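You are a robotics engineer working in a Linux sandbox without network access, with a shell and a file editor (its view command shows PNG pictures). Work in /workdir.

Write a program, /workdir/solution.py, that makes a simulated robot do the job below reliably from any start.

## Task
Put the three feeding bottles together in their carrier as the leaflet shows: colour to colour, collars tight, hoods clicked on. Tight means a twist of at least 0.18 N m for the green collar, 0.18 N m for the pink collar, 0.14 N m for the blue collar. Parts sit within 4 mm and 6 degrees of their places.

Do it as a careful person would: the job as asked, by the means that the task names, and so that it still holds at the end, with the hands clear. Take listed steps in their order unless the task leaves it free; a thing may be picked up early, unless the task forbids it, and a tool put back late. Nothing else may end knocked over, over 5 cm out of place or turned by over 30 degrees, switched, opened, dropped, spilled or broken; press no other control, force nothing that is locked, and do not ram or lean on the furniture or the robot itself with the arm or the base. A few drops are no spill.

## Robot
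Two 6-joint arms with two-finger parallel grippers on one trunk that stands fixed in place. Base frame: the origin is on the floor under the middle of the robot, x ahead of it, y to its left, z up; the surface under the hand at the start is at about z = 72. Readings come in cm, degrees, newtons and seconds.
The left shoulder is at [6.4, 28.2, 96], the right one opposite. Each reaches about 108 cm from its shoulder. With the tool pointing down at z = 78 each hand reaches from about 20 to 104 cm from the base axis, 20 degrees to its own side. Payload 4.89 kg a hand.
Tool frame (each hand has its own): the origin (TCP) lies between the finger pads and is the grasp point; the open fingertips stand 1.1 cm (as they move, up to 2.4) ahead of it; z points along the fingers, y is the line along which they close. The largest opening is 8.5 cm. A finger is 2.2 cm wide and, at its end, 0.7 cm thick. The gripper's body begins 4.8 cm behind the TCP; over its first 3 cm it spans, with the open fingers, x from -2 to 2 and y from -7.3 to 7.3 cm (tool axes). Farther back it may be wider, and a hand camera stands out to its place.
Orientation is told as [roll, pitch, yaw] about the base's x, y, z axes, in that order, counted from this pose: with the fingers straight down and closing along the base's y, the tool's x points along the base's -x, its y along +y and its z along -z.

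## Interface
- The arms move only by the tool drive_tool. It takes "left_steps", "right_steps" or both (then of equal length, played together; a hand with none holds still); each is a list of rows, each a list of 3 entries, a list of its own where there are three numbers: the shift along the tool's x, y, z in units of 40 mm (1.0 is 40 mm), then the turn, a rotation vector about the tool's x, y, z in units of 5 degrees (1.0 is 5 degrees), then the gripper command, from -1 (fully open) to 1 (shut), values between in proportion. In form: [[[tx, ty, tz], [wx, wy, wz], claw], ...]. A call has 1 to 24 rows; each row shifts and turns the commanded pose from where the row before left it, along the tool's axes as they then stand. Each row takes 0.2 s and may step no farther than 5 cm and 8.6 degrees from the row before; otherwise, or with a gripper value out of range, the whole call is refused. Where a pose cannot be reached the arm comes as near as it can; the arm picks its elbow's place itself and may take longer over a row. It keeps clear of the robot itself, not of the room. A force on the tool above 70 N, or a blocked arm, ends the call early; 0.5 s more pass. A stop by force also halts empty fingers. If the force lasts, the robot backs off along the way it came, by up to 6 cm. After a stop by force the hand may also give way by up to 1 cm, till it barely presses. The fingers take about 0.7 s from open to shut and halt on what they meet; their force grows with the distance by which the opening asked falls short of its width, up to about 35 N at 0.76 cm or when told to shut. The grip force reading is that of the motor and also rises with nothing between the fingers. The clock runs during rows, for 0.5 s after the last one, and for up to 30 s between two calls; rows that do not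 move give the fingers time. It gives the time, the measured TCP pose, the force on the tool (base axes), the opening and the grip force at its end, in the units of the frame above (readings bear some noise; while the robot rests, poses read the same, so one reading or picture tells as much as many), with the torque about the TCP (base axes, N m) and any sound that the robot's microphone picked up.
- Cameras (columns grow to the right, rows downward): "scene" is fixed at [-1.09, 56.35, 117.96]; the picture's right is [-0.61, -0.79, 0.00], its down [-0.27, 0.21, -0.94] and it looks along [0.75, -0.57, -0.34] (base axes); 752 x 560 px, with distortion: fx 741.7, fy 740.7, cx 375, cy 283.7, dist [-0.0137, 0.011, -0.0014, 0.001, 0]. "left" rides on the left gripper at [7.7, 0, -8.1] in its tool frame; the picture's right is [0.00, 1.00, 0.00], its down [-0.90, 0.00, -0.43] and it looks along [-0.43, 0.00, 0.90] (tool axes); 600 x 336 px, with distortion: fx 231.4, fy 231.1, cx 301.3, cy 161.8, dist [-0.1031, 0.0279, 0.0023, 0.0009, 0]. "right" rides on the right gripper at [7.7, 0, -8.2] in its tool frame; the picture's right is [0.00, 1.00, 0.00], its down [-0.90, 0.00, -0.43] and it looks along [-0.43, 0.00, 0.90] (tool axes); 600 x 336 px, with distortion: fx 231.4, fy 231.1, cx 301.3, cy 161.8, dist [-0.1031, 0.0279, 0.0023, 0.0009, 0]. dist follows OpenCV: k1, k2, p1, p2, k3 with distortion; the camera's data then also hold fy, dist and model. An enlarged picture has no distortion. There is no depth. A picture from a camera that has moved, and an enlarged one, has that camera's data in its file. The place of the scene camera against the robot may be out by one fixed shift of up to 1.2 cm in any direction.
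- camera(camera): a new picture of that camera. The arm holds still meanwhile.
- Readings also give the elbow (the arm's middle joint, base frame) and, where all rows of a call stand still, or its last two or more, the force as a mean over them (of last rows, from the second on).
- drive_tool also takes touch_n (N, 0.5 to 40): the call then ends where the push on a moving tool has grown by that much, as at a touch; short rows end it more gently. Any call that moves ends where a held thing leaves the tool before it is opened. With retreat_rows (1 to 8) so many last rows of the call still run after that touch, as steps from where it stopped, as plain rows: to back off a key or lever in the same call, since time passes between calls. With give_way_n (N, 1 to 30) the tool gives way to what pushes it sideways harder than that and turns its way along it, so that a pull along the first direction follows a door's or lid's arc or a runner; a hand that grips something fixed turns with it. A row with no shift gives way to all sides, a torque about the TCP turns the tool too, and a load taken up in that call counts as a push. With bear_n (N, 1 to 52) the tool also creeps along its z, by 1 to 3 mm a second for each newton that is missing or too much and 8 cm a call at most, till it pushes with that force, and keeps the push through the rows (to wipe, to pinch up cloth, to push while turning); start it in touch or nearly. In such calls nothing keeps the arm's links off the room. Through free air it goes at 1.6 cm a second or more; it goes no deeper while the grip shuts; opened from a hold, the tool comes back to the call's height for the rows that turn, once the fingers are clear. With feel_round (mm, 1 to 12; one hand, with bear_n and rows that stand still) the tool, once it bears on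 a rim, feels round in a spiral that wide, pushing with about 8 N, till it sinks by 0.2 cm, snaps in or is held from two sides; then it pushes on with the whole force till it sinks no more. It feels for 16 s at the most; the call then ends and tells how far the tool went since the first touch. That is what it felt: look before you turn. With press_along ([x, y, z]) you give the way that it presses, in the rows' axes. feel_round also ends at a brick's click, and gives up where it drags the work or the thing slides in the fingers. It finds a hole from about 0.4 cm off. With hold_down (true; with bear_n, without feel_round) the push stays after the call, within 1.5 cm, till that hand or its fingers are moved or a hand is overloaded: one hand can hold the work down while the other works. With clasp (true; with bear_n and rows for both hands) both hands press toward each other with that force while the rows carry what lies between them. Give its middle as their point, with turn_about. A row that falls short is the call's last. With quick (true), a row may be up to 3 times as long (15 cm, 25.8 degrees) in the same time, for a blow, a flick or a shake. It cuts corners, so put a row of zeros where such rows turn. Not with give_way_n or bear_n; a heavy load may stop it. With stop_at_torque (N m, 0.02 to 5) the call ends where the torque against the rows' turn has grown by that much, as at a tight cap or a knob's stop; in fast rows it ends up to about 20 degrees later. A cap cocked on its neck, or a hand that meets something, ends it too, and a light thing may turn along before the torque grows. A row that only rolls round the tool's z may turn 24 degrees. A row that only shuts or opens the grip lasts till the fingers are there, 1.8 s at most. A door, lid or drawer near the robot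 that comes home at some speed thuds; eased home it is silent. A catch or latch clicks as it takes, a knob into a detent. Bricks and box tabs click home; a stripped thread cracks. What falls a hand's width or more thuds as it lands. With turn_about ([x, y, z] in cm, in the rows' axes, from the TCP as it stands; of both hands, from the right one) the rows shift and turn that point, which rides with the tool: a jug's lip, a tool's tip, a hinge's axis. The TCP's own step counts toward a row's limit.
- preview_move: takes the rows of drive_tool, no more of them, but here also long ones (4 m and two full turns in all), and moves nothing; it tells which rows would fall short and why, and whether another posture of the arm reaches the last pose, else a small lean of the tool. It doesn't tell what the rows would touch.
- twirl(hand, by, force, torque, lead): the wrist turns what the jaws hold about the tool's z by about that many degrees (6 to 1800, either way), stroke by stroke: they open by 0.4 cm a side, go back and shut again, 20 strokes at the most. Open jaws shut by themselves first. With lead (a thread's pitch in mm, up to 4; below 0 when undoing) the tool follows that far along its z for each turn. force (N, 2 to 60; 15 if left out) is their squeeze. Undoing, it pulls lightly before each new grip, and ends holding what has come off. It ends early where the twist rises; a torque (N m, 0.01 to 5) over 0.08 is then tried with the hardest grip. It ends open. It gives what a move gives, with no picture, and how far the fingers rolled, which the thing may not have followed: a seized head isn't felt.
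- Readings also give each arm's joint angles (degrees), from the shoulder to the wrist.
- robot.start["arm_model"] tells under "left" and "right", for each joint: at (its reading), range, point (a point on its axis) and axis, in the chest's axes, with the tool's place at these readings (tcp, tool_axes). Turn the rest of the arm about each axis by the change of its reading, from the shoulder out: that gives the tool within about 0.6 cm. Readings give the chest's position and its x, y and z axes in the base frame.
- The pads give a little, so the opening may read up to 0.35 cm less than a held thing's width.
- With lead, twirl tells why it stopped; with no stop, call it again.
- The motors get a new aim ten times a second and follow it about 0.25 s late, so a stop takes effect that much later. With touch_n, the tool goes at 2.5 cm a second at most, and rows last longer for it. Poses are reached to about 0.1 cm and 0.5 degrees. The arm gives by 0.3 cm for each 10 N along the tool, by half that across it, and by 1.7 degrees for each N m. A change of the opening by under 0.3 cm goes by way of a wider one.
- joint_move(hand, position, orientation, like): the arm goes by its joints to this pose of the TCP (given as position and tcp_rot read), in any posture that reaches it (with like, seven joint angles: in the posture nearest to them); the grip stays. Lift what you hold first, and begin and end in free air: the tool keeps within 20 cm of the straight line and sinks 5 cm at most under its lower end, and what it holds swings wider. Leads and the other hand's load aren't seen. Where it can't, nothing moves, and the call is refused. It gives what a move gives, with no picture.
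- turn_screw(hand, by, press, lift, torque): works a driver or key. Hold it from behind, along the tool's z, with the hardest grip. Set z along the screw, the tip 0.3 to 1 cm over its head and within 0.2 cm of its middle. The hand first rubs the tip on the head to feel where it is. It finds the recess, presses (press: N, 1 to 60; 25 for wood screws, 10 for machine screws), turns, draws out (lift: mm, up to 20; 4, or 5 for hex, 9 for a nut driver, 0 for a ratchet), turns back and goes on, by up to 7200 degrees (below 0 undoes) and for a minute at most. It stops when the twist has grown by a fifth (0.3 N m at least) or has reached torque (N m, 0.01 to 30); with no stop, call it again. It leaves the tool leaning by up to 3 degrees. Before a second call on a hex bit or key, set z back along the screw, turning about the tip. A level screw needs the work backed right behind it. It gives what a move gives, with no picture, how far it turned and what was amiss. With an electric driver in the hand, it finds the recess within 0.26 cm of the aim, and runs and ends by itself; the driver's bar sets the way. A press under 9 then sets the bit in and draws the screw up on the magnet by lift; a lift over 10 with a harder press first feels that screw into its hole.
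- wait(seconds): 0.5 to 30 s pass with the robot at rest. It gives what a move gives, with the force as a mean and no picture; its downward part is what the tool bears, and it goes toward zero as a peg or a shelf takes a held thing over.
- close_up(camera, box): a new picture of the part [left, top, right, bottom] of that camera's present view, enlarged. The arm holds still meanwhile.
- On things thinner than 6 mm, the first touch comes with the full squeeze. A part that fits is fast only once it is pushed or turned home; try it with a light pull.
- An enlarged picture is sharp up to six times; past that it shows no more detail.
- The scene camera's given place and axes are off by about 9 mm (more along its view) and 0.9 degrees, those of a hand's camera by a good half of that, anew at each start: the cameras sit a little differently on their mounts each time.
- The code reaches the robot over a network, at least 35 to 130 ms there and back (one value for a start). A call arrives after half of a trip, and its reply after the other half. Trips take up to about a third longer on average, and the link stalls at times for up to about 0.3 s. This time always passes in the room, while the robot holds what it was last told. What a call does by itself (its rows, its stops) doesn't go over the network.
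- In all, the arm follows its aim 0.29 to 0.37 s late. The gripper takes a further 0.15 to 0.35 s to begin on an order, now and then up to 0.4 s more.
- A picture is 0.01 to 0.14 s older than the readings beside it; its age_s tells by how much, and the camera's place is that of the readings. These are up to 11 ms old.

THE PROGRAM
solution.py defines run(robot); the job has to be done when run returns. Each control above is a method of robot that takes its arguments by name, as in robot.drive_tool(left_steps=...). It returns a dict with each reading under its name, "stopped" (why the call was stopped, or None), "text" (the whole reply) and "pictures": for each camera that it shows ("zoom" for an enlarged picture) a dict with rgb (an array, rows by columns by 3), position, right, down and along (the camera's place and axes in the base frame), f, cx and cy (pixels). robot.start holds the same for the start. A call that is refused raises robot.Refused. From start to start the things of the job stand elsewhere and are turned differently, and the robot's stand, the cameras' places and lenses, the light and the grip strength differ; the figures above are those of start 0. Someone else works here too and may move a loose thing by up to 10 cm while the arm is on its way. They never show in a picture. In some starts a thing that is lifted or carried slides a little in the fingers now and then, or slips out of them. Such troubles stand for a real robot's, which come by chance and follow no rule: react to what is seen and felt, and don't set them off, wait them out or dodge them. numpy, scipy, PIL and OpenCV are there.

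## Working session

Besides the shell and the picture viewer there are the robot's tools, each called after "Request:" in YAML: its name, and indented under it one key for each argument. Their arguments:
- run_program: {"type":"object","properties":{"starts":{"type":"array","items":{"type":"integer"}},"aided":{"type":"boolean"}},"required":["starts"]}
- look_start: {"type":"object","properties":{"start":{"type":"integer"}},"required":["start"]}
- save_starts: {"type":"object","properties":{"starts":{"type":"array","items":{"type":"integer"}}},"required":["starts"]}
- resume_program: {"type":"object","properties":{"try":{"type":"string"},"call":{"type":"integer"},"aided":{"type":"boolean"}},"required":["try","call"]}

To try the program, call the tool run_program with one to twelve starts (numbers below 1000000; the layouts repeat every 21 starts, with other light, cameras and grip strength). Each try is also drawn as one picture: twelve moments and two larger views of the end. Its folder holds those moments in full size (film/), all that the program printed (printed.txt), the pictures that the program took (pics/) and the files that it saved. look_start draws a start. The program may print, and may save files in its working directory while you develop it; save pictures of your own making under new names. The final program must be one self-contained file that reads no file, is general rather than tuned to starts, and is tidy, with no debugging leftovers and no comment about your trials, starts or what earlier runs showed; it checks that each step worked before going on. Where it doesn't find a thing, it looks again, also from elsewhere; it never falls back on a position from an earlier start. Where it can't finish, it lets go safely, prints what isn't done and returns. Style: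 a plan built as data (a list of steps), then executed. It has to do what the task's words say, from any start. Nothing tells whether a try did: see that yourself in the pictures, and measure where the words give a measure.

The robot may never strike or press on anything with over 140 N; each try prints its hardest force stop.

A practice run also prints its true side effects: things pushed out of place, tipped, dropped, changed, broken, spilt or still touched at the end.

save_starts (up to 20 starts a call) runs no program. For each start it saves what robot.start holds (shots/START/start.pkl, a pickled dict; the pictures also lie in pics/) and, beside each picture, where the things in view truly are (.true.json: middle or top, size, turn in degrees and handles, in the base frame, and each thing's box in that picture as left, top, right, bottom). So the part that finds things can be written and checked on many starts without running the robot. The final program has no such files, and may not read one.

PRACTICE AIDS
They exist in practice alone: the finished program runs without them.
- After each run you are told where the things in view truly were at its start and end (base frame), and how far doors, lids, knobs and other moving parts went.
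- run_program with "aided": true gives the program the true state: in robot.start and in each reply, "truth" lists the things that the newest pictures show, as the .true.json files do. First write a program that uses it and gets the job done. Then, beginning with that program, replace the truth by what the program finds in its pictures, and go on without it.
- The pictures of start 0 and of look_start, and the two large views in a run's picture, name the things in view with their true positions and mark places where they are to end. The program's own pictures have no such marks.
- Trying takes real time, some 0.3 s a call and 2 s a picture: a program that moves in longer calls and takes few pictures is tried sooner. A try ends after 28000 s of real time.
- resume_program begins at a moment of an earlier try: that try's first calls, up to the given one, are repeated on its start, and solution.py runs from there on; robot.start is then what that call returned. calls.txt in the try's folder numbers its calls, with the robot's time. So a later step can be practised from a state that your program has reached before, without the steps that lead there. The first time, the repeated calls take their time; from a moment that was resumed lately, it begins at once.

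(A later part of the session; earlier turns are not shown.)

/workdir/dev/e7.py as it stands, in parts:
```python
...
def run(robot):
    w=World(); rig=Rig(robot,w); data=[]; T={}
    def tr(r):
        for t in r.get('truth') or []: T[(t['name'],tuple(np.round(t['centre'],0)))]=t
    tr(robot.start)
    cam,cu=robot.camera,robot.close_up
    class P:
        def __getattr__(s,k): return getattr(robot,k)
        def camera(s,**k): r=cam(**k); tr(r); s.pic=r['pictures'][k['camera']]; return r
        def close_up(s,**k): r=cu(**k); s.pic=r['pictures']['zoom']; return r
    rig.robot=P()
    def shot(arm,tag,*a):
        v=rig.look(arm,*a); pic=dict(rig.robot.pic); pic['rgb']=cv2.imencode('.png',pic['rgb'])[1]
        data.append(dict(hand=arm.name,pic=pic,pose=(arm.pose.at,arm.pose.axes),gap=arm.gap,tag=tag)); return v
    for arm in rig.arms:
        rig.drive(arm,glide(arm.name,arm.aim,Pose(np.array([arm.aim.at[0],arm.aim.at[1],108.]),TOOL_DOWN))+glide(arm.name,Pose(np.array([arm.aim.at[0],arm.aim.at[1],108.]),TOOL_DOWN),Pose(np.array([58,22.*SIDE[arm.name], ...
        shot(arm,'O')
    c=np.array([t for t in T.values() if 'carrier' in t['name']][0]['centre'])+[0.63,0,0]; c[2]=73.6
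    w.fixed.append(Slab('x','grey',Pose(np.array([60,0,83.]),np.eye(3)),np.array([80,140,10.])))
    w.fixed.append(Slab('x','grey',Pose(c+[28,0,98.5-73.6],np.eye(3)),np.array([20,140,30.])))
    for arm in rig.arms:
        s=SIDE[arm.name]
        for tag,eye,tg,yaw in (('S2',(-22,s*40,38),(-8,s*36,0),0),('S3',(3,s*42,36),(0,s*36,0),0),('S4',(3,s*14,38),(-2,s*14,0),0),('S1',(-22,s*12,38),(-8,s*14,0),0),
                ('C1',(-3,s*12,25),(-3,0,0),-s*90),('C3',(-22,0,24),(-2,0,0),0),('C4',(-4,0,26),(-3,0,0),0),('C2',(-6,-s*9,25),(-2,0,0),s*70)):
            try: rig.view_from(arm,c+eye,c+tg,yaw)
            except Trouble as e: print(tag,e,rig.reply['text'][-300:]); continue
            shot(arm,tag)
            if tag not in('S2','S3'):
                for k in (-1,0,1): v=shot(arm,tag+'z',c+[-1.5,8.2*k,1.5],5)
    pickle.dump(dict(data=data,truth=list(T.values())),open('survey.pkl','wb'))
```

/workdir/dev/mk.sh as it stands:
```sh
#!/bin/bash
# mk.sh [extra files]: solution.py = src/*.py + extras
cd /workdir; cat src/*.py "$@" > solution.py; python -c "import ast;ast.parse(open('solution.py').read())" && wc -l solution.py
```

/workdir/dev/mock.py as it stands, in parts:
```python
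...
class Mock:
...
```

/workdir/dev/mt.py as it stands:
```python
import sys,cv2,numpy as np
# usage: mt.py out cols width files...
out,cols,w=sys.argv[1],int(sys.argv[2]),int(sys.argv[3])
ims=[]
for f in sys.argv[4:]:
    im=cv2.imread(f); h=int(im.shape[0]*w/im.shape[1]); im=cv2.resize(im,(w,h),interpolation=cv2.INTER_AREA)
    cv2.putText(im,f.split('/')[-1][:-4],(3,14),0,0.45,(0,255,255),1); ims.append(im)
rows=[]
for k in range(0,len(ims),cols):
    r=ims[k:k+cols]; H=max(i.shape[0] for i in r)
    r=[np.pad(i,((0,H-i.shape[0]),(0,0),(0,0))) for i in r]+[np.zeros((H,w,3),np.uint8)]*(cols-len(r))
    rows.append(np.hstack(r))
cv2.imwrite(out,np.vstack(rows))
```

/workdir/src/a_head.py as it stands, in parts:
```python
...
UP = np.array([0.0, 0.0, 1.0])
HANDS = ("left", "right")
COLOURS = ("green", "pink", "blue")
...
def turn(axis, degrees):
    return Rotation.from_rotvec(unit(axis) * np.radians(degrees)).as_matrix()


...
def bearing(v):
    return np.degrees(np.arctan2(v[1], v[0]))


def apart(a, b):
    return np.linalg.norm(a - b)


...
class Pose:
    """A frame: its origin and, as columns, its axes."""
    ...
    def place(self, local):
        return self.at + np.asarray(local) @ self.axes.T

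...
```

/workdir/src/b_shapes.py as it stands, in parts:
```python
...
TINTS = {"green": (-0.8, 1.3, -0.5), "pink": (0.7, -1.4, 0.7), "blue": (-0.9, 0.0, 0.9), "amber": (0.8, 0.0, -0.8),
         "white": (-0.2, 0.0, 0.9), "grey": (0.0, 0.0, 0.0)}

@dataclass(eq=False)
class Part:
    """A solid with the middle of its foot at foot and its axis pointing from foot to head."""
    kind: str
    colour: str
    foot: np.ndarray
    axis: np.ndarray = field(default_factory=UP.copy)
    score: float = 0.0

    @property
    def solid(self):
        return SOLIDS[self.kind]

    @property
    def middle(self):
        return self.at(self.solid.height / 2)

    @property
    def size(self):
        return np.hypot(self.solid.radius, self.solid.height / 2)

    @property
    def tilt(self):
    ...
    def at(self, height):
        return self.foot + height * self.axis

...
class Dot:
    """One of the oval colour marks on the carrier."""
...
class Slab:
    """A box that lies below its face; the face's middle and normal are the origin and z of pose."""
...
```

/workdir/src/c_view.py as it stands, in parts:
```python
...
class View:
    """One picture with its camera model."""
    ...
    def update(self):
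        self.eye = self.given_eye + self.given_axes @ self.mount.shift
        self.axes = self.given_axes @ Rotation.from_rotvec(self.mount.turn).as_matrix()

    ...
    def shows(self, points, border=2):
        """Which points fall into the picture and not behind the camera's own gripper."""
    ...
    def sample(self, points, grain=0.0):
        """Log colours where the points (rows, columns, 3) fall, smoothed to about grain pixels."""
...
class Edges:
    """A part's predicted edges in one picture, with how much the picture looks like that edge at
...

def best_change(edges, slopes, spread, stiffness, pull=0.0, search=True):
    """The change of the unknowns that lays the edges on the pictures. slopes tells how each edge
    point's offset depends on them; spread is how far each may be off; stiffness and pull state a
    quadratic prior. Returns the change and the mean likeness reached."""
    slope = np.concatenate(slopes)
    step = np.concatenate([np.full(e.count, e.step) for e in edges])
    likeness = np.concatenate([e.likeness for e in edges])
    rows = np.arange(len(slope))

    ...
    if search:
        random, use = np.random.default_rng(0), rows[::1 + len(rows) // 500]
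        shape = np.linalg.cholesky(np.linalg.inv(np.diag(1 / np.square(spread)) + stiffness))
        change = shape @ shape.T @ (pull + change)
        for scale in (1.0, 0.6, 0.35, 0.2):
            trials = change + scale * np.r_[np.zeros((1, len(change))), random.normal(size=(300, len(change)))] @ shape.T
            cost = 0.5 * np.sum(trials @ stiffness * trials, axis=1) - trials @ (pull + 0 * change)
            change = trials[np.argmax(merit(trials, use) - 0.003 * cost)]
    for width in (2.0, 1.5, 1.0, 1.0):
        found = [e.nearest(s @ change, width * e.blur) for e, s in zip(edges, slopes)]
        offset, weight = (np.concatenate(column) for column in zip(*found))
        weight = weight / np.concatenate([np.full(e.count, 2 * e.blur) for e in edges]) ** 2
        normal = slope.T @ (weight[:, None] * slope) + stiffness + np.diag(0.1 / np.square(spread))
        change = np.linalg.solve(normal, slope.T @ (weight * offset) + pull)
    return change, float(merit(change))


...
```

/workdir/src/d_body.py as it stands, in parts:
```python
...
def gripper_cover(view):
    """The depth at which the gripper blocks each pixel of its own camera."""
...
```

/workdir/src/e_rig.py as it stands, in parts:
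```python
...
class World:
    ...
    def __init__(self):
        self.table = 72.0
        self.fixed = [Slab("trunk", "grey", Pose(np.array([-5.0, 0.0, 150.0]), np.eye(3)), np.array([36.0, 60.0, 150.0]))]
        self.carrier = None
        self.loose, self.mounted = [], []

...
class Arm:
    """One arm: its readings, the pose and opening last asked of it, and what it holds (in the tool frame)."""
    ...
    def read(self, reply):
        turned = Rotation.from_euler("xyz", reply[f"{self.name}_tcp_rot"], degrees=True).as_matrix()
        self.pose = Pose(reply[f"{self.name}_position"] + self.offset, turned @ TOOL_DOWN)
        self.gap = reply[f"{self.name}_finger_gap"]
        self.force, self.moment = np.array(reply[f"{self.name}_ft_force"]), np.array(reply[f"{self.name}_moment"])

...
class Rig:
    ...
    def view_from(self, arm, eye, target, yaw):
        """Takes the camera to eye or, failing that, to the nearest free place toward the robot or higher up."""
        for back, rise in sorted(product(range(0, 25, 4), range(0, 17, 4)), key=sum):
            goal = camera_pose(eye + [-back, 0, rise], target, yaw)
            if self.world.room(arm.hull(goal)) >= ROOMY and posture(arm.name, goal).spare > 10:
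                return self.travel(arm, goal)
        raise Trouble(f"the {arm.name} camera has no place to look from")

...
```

```bash
cd /workdir && python - <<'E'
s=open('src/e_rig.py').read()
s=s.replace('Pose(np.array([-5.0, 0.0, 150.0]), np.eye(3)), np.array([36.0, 60.0, 150.0]))','Pose(np.array([-5.0, 0.0, 115.0]), np.eye(3)), np.array([36.0, 50.0, 115.0]))')
open('src/e_rig.py','w').write(s)
s=open('src/b_shapes.py').read()
s=s.rstrip('\n')+'''


@dataclass(eq=False)
class Carrier:
    """The origin of pose is on the floor of the middle cup and its x points away from the colour marks.
    colours run against its y."""
    pose: Pose
    colours: tuple
    PITCH, MARKS, RISE = 8.2, 4.5, 1.6

    def __post_init__(self):
        places = {colour: self.PITCH * (1 - i) for i, colour in enumerate(self.colours)}
        self.cups = {colour: Part("cup", "grey", self.pose.place([0, y, 0])) for colour, y in places.items()}
        self.dots = [Dot(colour, self.pose.place([-self.MARKS, y, 0.04]), self.pose.axes) for colour, y in places.items()]
        self.plate = Slab("plate", "white", Pose(self.pose.place([-0.63, 0, 0]), self.pose.axes), np.array([10.3, 27, 0.6]))

    def things(self):
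        return [self.plate, *self.cups.values()]


'''
open('src/b_shapes.py','w').write(s)
s=open('src/c_view.py').read()
s=s.replace('''def best_change(edges, slopes, spread, stiffness, pull=0.0, search=True):''','''def best_change(edges, slopes, spread, stiffness, pull=0.0, search=True, widths=(2.0, 1.5, 1.0, 1.0)):''')
s=s.replace("    for width in (2.0, 1.5, 1.0, 1.0):","    for width in widths:")
open('src/c_view.py','w').write(s)
E
cat > src/f_find.py <<'E'
# ---------------------------------------------------------------- finding the fixtures

def level_grid(low, high, z, cell):
    x, y = np.meshgrid(np.arange(low[0], high[0], cell), np.arange(low[1], high[1], cell), indexing="ij")
    return np.stack([x, y, np.full_like(x, z)], -1)


def peaks(score, count, width):
    """The indices of the highest local maxima."""
    found = np.argwhere(score == ndimage.maximum_filter(score, width))
    return [tuple(index) for index in found[np.argsort(-score[tuple(found.T)])[:count]]]


def spot_carrier(view, table):
    """The carrier as its three colour marks place it in one picture, and how clear they are; or None."""
    grid = level_grid((20, -60), (105, 60), table + Carrier.RISE, 0.3)
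    colours, seen = view.sample(grid), view.shows(grid)
    marks = {}
    for colour in COLOURS:
        tint = colours @ np.array(TINTS[colour], np.float32)
        contrast = cv2.GaussianBlur(tint, None, 1.5) - cv2.morphologyEx(tint, cv2.MORPH_OPEN, np.ones((11, 11)))
        contrast = np.where(seen, cv2.GaussianBlur(contrast, None, 1.5), 0)
        marks[colour] = [(grid[index], contrast[index]) for index in peaks(contrast, 15, 9)]
    best = (0.15, None)
    for order in permutations(COLOURS):
        for (first, a), (last, c) in product(marks[order[0]], marks[order[2]]):
            if abs(apart(first, last) - 2 * Carrier.PITCH) > 1.3:
                continue
            axes = turn(UP, bearing(first - last) - 90)
            for middle, b in marks[order[1]]:
                if apart(middle, (first + last) / 2) < 0.7:
                    pose = Pose((first + middle + last) / 3 + Carrier.MARKS * axes[:, 0], axes)
                    on, off = view.sample(pose.place([[(x, y, 0) for y in (-4.1, 4.1)] for x in (-2.5, -7.5)])).mean(axis=(1, 2))
                    clearness = min(a, b, c, on - off)
                    if clearness > best[0]:
                        best = (clearness, Carrier(pose, order))
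    return best if best[1] else None


def fit_carrier(carrier, views, reaches, others=(), mounts=(), table=None):
    """The carrier moved to lie on its edges in the views, and how well it does. The mounts given are
    calibrated along with it; its height then follows the pictures too, starting from the table's."""
    score = 0.0
    for reach in reaches:
        cups = list(carrier.cups.values())
        features = carrier.dots + (cups if reach < 0.6 else [])
        edges = [Edges(feature, view, reach, [thing for thing in (*cups, *others) if thing is not feature])
                 for view in views for feature in features if view.shows(feature.foot[None])[0]]
        edges, slopes = [e for e in edges if e.count > 8], []
        if not edges:
            return carrier, 0.0
        for e in edges:
            camera = -np.c_[e.normals @ e.view.axes, np.cross(e.points - e.view.eye, e.normals) @ e.view.axes]
            slopes.append(np.column_stack([e.normals, np.cross(e.points - carrier.pose.at, e.normals) @ UP]
                                          + [camera * (mount is e.view.mount) for mount in mounts]))
        tolerances = np.r_[50, 50, 0.3 if mounts else 1e-3, 5, [0.5, 0.5, 0.5, 0.01, 0.01, 0.01] * len(mounts)]
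        wrong = np.concatenate([[0, 0, carrier.pose.at[2] - table - Carrier.RISE if mounts else 0, 0]]
                               + [np.r_[mount.shift, mount.turn] for mount in mounts])
        change, score = best_change(edges, slopes, tolerances, np.diag(tolerances ** -2.0), -wrong / tolerances ** 2,
                                    search=False, widths=(6, 4, 2, 1) if reach > 0.4 else (2, 1.5, 1))
        carrier = replace(carrier, pose=Pose(carrier.pose.at + change[:3], turn(UP, np.degrees(change[3])) @ carrier.pose.axes))
        for mount, step in zip(mounts, change[4:].reshape(-1, 6)):
            mount.shift, mount.turn = mount.shift + step[:3], mount.turn + step[3:]
        for view in views:
            view.update()
    return carrier, score


E
cat > dev/t3.py <<'E'
exec(open('/workdir/dev/vis.py').read()); exec(open('/workdir/dev/mock.py').read())
for s in range(20):
    m=Mock(s); out=[]
    c=[t['centre'] for t in m.start['truth'] if 'carrier' in t['name']]
    for h in HANDS:
        a=Arm(h,m.start); v=View(a.lens,a.mount,h,a.pose,8.5); v.cover=gripper_cover(v); t=time.time(); r=spot_carrier(v,72)
        out.append((round(float(r[0]),2),r[1].pose.at[:2].round(1).tolist(),round(bearing(r[1].pose.axes[:,0])),r[1].colours[0]) if r else None)
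    print(s,c,out,round(time.time()-t,2))
E
python dev/t3.py
```

```text
0 [[73.9, -3.0, 74.9]] [(0.35, [75.2, -3.5], 0, 'green'), (0.34, [74.0, -3.7], 0, 'green')] 0.06
1 [] [(0.33, [69.5, -3.0], 0, 'green'), (0.35, [69.2, -3.3], 0, 'green')] 0.06
2 [[63.9, 2.0, 74.9]] [(0.21, [64.4, 2.6], 0, 'green'), (0.23, [64.1, 2.4], 0, 'green')] 0.06
3 [] [(0.33, [55.1, -13.6], 0, 'green'), (0.37, [53.7, -12.5], -1, 'green')] 0.06
4 [[58.9, 2.0, 74.9]] [None, None] 0.06
5 [] [(0.25, [63.8, -9.0], 0, 'green'), (0.28, [64.7, -8.1], 0, 'green')] 0.07
6 [[58.9, -8.0, 74.9]] [None, (0.33, [59.0, -8.0], 0, 'green')] 0.07
7 [[63.9, -8.0, 74.9]] [(0.31, [64.4, -7.8], 0, 'green'), (0.32, [64.4, -7.8], 0, 'green')] 0.07
8 [[68.9, -8.0, 74.9]] [(0.29, [70.2, -8.9], 1, 'green'), (0.34, [68.9, -7.1], 0, 'green')] 0.07
9 [] [(0.32, [60.2, -11.7], 0, 'green'), None] 0.08
10 [] [None, (0.28, [59.3, -13.1], 0, 'green')] 0.07
11 [[58.9, 2.0, 74.9]] [(0.32, [59.9, 1.7], 0, 'green'), (0.26, [59.4, 1.6], 1, 'green')] 0.07
12 [[68.9, -3.0, 74.9]] [(0.29, [70.0, -4.9], 1, 'green'), (0.32, [69.8, -2.7], 0, 'green')] 0.07
13 [] [(0.18, [46.8, -8.9], 179, 'blue'), (0.32, [54.2, -7.6], 0, 'green')] 0.07
14 [[58.9, 2.0, 74.9]] [(0.33, [60.2, 0.8], 0, 'green'), None] 0.07
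15 [] [None, (0.21, [50.9, -13.1], -178, 'blue')] 0.08
16 [[63.9, -3.0, 74.9]] [None, (0.32, [64.1, -2.6], 0, 'green')] 0.07
17 [[53.9, -3.0, 74.9]] [(0.34, [54.2, -2.7], 0, 'green'), (0.31, [54.2, -2.7], 0, 'green')] 0.07
18 [[63.9, 2.0, 74.9]] [(0.32, [64.7, 0.9], 0, 'green'), (0.31, [64.9, 2.1], 1, 'green')] 0.07
19 [[58.9, 7.0, 74.9]] [(0.34, [59.6, 7.1], 0, 'green'), (0.28, [59.6, 6.3], 0, 'green')] 0.07
```

```bash
cd /workdir && python - <<'E'
s=open('src/f_find.py').read()
s=s.replace('''                    on, off = view.sample(pose.place([[(x, y, 0) for y in (-4.1, 4.1)] for x in (-2.5, -7.5)])).mean(axis=(1, 2))
                    clearness = min(a, b, c, on - off)
''','''                    sides = pose.place([level_grid((x, -12), (x + 6, 12), 0, 1.0).reshape(-1, 3) for x in (-2.5, -12.5)])
                    on, off = np.median(view.sample(sides).min(axis=-1), axis=1)
                    clearness = min(a, b, c, on - off) * (view.shows(sides[0]).mean() > 0.8)
''')
open('src/f_find.py','w').write(s)
E
python dev/t3.py | cut -c1-150 | awk 'NR==3||NR==5||NR==14||NR==16||NR==20'; python dev/mt.py dev/o.png 3 500 shots/4/pics/000_left.png shots/4/pics/000_right.png shots/15/pics/000_right.png
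```

```text
2 [[63.9, 2.0, 74.9]] [None, None] 0.05
4 [[58.9, 2.0, 74.9]] [(0.16, [50.9, 2.1], -180, 'blue'), None] 0.05
13 [] [None, None] 0.05
15 [] [None, None] 0.05
19 [[58.9, 7.0, 74.9]] [None, None] 0.05
```

View /workdir/dev/o.png

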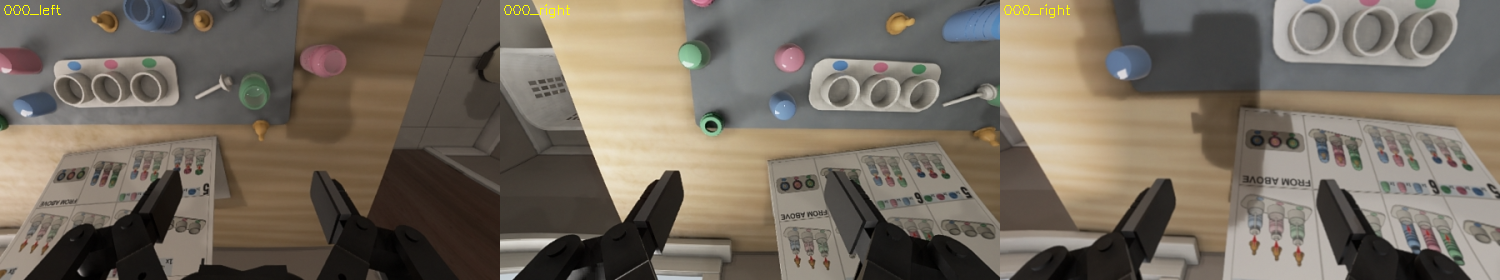

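```bash
cd /workdir && python - <<'E'
s=open('src/f_find.py').read()
a=s.index('def spot_carrier'); b=s.index('def fit_carrier')
s=s[:a]+'''def spot_carrier(view, table):
    """Where the carrier may stand, by the rows of three colour marks in the picture."""
    grid = level_grid((20, -60), (105, 60), table + Carrier.RISE, 0.3)
    colours, seen = view.sample(grid), view.shows(grid)
    marks = {}
    for colour in COLOURS:
        tint = colours @ np.array(TINTS[colour], np.float32)
        contrast = cv2.GaussianBlur(tint, None, 1.5) - cv2.morphologyEx(tint, cv2.MORPH_OPEN, np.ones((11, 11)))
        contrast = np.where(seen, cv2.GaussianBlur(contrast, None, 1.5), 0)
        marks[colour] = [grid[index] for index in peaks(contrast, 15, 9) if contrast[index] > 0.15]
    for order in permutations(COLOURS):
        for first, middle, last in product(*(marks[colour] for colour in order)):
            if abs(apart(first, last) - 2 * Carrier.PITCH) < 1.3 and apart(middle, (first + last) / 2) < 0.7:
                axes = turn(UP, bearing(first - last) - 90)
                yield Carrier(Pose((first + middle + last) / 3 + Carrier.MARKS * axes[:, 0], axes), order)


'''+s[b:]
s+='''def find_carrier(views, table):
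    """The carrier as the clearest of the views shows it, or None."""
    found = [fit_carrier(guess, [view], (1.0, 0.5)) for view in views for guess in spot_carrier(view, table)]
    carrier, score = max(found, key=lambda each: each[1], default=(None, 0))
    return carrier if score > 0.45 else None


'''
open('src/f_find.py','w').write(s)
E
cat > dev/t3.py <<'E'
exec(open('/workdir/dev/vis.py').read()); exec(open('/workdir/dev/mock.py').read())
for s in range(20):
    m=Mock(s); out=[]
    for h in HANDS:
        a=Arm(h,m.start); v=View(a.lens,a.mount,h,a.pose,8.5); v.cover=gripper_cover(v); t=time.time()
        F=sorted([fit_carrier(g,[v],(1.,.5)) for g in spot_carrier(v,72)],key=lambda e:-e[1])
        out.append([(round(sc,2),round(c.pose.at[0]),round(bearing(c.pose.axes[:,0]))) for c,sc in F[:3]])
    print(s,out,round(time.time()-t,2))
E
python dev/t3.py
```

```text
0 [[(0.68, 75, 0), (0.34, 66, -180)], [(0.6, 74, 0), (0.33, 65, -180)]] 0.1
1 [[(0.6, 69, 0), (0.32, 61, -180)], [(0.61, 69, 0), (0.33, 60, -179), (0.29, 89, 177)]] 0.13
2 [[(0.59, 64, 0), (0.29, 55, -180)], [(0.57, 64, 0), (0.31, 55, -180)]] 0.08
3 [[(0.56, 55, 0), (0.34, 46, 180)], [(0.54, 54, -1), (0.33, 45, 179)]] 0.09
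4 [[(0.63, 60, 0), (0.39, 51, 180)], [(0.6, 59, 0), (0.35, 50, 180)]] 0.1
5 [[(0.63, 64, 0), (0.27, 55, -180)], [(0.59, 65, 0), (0.33, 82, -175), (0.31, 56, 180)]] 0.15
6 [[], [(0.62, 59, 1), (0.32, 50, -179)]] 0.1
7 [[(0.68, 64, 0), (0.37, 55, 180)], [(0.56, 64, 0), (0.36, 55, 180)]] 0.09
8 [[(0.6, 70, 0), (0.28, 61, -179)], [(0.55, 69, 0), (0.37, 60, 180)]] 0.11
9 [[(0.5, 60, 0), (0.37, 51, -180), (0.32, 74, -179)], [(0.96, 51, 179), (0.48, 60, -1)]] 0.09
10 [[(0.61, 60, 0), (0.34, 51, 180)], [(0.94, 50, -180), (0.5, 59, 0), (0.31, 76, -177)]] 0.14
11 [[(0.6, 60, 0), (0.41, 51, 180)], [(0.57, 59, 1), (0.3, 50, -179)]] 0.09
12 [[(0.61, 70, 0), (0.28, 61, -180)], [(0.65, 70, 0), (0.31, 61, -180)]] 0.1
13 [[(0.43, 55, 0), (0.0, 46, 180)], [(0.6, 54, 0), (0.31, 45, -179)]] 0.1
14 [[(0.5, 60, 0), (0.35, 51, -180)], [(0.55, 60, 0), (0.31, 51, -180)]] 0.1
15 [[], [(0.39, 59, 1), (0.0, 50, -180)]] 0.07
16 [[], [(0.55, 64, 0), (0.35, 91, 0), (0.34, 81, -177)]] 0.12
17 [[(0.94, 45, -180), (0.6, 54, 0), (0.33, 68, 178)], [(0.57, 54, 0), (0.37, 45, 180), (0.34, 69, 180)]] 0.14
18 [[(0.53, 65, 0), (0.38, 56, 180)], [(0.59, 65, 0), (0.4, 56, -180), (0.31, 81, -176)]] 0.11
19 [[(0.61, 60, 1), (0.52, 51, -179)], [(0.55, 60, -1), (0.31, 51, -180)]] 0.09
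```

```bash
cd /workdir && python - <<'E'
s=open('src/f_find.py').read()
a=s.index('def find_carrier')
s=s[:a]+'''def find_carrier(views, table):
    """The carrier as the clearest of the views shows it, or None. In doubt, its marks face the robot."""
    found = [fit_carrier(guess, [view], (1.0, 0.5)) for view in views for guess in spot_carrier(view, table)
             if view.shows(np.array([cup.middle for cup in guess.cups.values()])).all()]
    carrier, score = max(found, key=lambda each: each[1] + 0.05 * each[0].pose.axes[0, 0], default=(None, 0))
    return carrier if score > 0.45 else None


'''
open('src/f_find.py','w').write(s)
s=open('dev/e7.py').read()
s=s.replace("        shot(arm,'O')\n","        O.append(shot(arm,'O'))\n").replace("data=[];","data=[]; O=[];")
s=s.replace("""    c=np.array([t for t in T.values() if 'carrier' in t['name']][0]['centre'])+[0.63,0,0]; c[2]=73.6""","""    c=find_carrier(O,72); print(c.pose.at.round(1)); c=c.pose.at""")
s=s.replace("print(tag,e,rig.reply['text'][-300:])","print(tag,e)").replace("58,22.","50,22.")
open('dev/e7.py','w').write(s)
E
dev/mk.sh dev/e7.py; cat > dev/t4.py <<'E'
exec(open('/workdir/dev/mock.py').read())
import os; os.chdir('/tmp')
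exec(open('/workdir/solution.py').read())
for s in (0,3,17,19):
    m=Mock(s); run(m); print(s,m.calls,m.t)
E
python dev/t4.py
```

```text
888 solution.py
[75.1 -3.4 73.6]
0 20 47.20000000000012
[ 55.1 -13.6  73.6]
3 20 47.20000000000012
[54.3 -2.5 73.6]
17 20 47.20000000000012
[59.6  7.2 73.6]
19 20 48.00000000000012
```

Request:
run_program:
  starts: [0,3]
  aided: true

```text
start 0: the program crashed; ended at 4 s after 4 calls; force stops 0; side effects: none; picture: runs/011_start0/film.png
truly, at the start (base frame, cm): green feeding bottle middle [82.6, 19.9, 78.6], turned 83.0 degrees; vent tube middle [52.2, 24.6, 76.3], turned -26.0 degrees; teat middle [66.7, 25.9, 75.0], turned -141.0 degrees; pink feeding bottle middle [55.8, 9.8, 78.6], turned -91.0 degrees; vent tube middle [77.4, 36.1, 76.3], turned 42.0 degrees; teat middle [50.3, -23.6, 74.0], turned -12.0 degrees; blue feeding bottle middle [54.2, 2.5, 78.6], turned -173.0 degrees; vent tube middle [73.9, 17.5, 74.2], turned -30.0 degrees; teat middle [54.8, 17.5, 75.0], turned 16.0 degrees; green collar middle [63.7, -1.7, 74.0], turned -62.0 degrees; green hood middle [79.7, -31.0, 75.5], turned -24.0 degrees; pink collar middle [52.3, -33.3, 73.7], turned -177.0 degrees; pink hood middle [59.8, -44.6, 74.5], turned 59.0 degrees; blue collar middle [68.7, -25.0, 74.0], turned 150.0 degrees; blue hood middle [77.2, -22.6, 75.5], turned -29.0 degrees; bottle carrier middle [73.9, -3.0, 74.9], turned -90.0 degrees
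truly, at the end (base frame, cm): green feeding bottle middle [82.6, 19.9, 78.6], turned 83.0 degrees; vent tube middle [52.2, 24.6, 76.3], turned -26.0 degrees; teat middle [66.7, 25.9, 75.0], turned -141.0 degrees; pink feeding bottle middle [55.8, 9.8, 78.6], turned -91.0 degrees; vent tube middle [77.4, 36.1, 76.3], turned 42.0 degrees; teat middle [50.3, -23.6, 74.0], turned -12.0 degrees; blue feeding bottle middle [54.2, 2.5, 78.6], turned -173.0 degrees; vent tube middle [73.9, 17.5, 74.2], turned -30.0 degrees; teat middle [54.8, 17.5, 75.0], turned 16.0 degrees; green collar middle [63.7, -1.7, 74.0], turned -62.0 degrees; green hood middle [79.7, -31.0, 75.5], turned -24.0 degrees; pink collar middle [52.3, -33.3, 73.7], turned -177.0 degrees; pink hood middle [59.8, -44.6, 74.5], turned 59.0 degrees; blue collar middle [68.7, -25.0, 74.0], turned 150.0 degrees; blue hood middle [77.2, -22.6, 75.5], turned -29.0 degrees; grey draining board middle [68.5, -3.0, 74.7], turned -90.0 degrees
Traceback (most recent call last):
  File "solution.py", line 876, in run
    c=find_carrier(O,72); print(c.pose.at.round(1)); c=c.pose.at
                                ^^^^^^
AttributeError: 'NoneType' object has no attribute 'pose'

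start 3: the program ran to its end; ended at 53 s after 74 calls; force stops 0; side effects: none; picture: runs/011_start3/film.png
truly, at the start (base frame, cm): green feeding bottle middle [62.3, 19.8, 78.6], turned 98.0 degrees; vent tube middle [57.3, 27.4, 76.3], turned -164.0 degrees; teat middle [30.9, -20.4, 74.0], turned 62.0 degrees; pink feeding bottle middle [38.2, -4.2, 78.6], turned 167.0 degrees; vent tube middle [31.2, -3.0, 76.3], turned -170.0 degrees; teat middle [64.7, -19.0, 74.7], turned 172.0 degrees; blue feeding bottle middle [43.9, 28.9, 77.6], turned 175.0 degrees; vent tube middle [35.7, 27.5, 76.3], turned -24.0 degrees; teat middle [31.6, 5.6, 74.5], turned 147.0 degrees; green collar middle [39.4, -13.4, 74.0], turned -82.0 degrees; green hood middle [42.5, -53.0, 75.0], turned 94.0 degrees; pink collar middle [32.4, -45.1, 73.7], turned -121.0 degrees; pink hood middle [53.6, -53.6, 74.5], turned 129.0 degrees; blue collar middle [40.5, -24.2, 74.0], turned 135.0 degrees; blue hood middle [57.1, -32.0, 75.5], turned 98.0 degrees; bottle leaflet middle [78.5, -21.2, 85.3], turned -90.0 degrees
truly, at the end (base frame, cm): green feeding bottle middle [62.3, 19.8, 78.6], turned 98.0 degrees; vent tube middle [57.3, 27.4, 76.3], turned -164.0 degrees; teat middle [30.9, -20.4, 74.0], turned 62.0 degrees; pink feeding bottle middle [38.2, -4.2, 78.6], turned 167.0 degrees; vent tube middle [31.2, -3.0, 76.3], turned -170.0 degrees; teat middle [64.7, -19.0, 74.7], turned 172.0 degrees; blue feeding bottle middle [43.9, 28.9, 77.6], turned 175.0 degrees; vent tube middle [35.7, 27.5, 76.3], turned -24.0 degrees; teat middle [31.6, 5.6, 74.5], turned 147.0 degrees; green collar middle [39.4, -13.4, 74.0], turned -82.0 degrees; green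 hood middle [42.5, -53.0, 75.0], turned 94.0 degrees; pink collar middle [32.4, -45.1, 73.7], turned -121.0 degrees; pink hood middle [53.6, -53.6, 74.5], turned 129.0 degrees; blue collar middle [40.5, -24.2, 74.0], turned 135.0 degrees; blue hood middle [57.1, -32.0, 75.5], turned 98.0 degrees; bottle carrier middle [53.9, -13.0, 74.9], turned -90.0 degrees
[ 55.1 -13.7  73.6]
```

```bash
cd /workdir && python - <<'E'
s=open('dev/e7.py').read()
a=s.index("    for arm in rig.arms:\n        rig.drive"); b=s.index("    w.fixed.append(Slab('x','grey',Pose(np.array([60,0,83.]")
s=s[:a]+'''    w.fixed.append(Slab('x','grey',Pose(np.array([70,0,99.]),np.eye(3)),np.array([90,160,27.])))
    c=None
    for arm,x,y in ((rig.arms[0],54,4),(rig.arms[0],68,-6),(rig.arms[1],45,-10),(rig.arms[1],62,10)):
        rig.view_from(arm,np.array([x,y,115.]),np.array([x+8,y,73.]),0); c=find_carrier([shot(arm,'O')],72)
        if c: break
    print(x,c.pose.at.round(1)); c=c.pose.at; w.fixed.pop()
'''+s[b:]
open('dev/e7.py','w').write(s)
E
dev/mk.sh dev/e7.py; python dev/t4.py 2>&1 | tail -3
```

```text
890 solution.py
17 19 47.20000000000012
54 [59.6  7.2 73.6]
19 19 47.800000000000125
```

Request:
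run_program:
  starts: [0]
  aided: true

```text
start 0: the program ran to its end; ended at 57 s after 74 calls; force stops 0; side effects: none; picture: runs/012_start0/film.png
truly, at the start (base frame, cm): green feeding bottle middle [82.6, 19.9, 78.6], turned 83.0 degrees; vent tube middle [52.2, 24.6, 76.3], turned -26.0 degrees; teat middle [66.7, 25.9, 75.0], turned -141.0 degrees; pink feeding bottle middle [55.8, 9.8, 78.6], turned -91.0 degrees; vent tube middle [77.4, 36.1, 76.3], turned 42.0 degrees; teat middle [50.3, -23.6, 74.0], turned -12.0 degrees; blue feeding bottle middle [54.2, 2.5, 78.6], turned -173.0 degrees; vent tube middle [73.9, 17.5, 74.2], turned -30.0 degrees; teat middle [54.8, 17.5, 75.0], turned 16.0 degrees; green collar middle [63.7, -1.7, 74.0], turned -62.0 degrees; green hood middle [79.7, -31.0, 75.5], turned -24.0 degrees; pink collar middle [52.3, -33.3, 73.7], turned -177.0 degrees; pink hood middle [59.8, -44.6, 74.5], turned 59.0 degrees; blue collar middle [68.7, -25.0, 74.0], turned 150.0 degrees; blue hood middle [77.2, -22.6, 75.5], turned -29.0 degrees; bottle carrier middle [73.9, -3.0, 74.9], turned -90.0 degrees
truly, at the end (base frame, cm): green feeding bottle middle [82.6, 19.9, 78.6], turned 83.0 degrees; vent tube middle [52.2, 24.6, 76.3], turned -26.0 degrees; teat middle [66.7, 25.9, 75.0], turned -141.0 degrees; pink feeding bottle middle [55.8, 9.8, 78.6], turned -91.0 degrees; vent tube middle [77.4, 36.1, 76.3], turned 42.0 degrees; teat middle [50.3, -23.6, 74.0], turned -12.0 degrees; blue feeding bottle middle [54.2, 2.5, 78.6], turned -173.0 degrees; vent tube middle [73.9, 17.5, 74.2], turned -30.0 degrees; teat middle [54.8, 17.5, 75.0], turned 16.0 degrees; green collar middle [63.7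, -1.7, 74.0], turned -62.0 degrees; green hood middle [79.7, -31.0, 75.5], turned -24.0 degrees; pink hood middle [59.8, -44.6, 74.5], turned 59.0 degrees; blue collar middle [68.7, -25.0, 74.0], turned 150.0 degrees; blue hood middle [77.2, -22.6, 75.5], turned -29.0 degrees; bottle carrier middle [73.9, -3.0, 74.9], turned -90.0 degrees; grey draining board middle [68.5, -3.0, 74.7], turned -90.0 degrees
68 [75.  -3.3 73.6]
```

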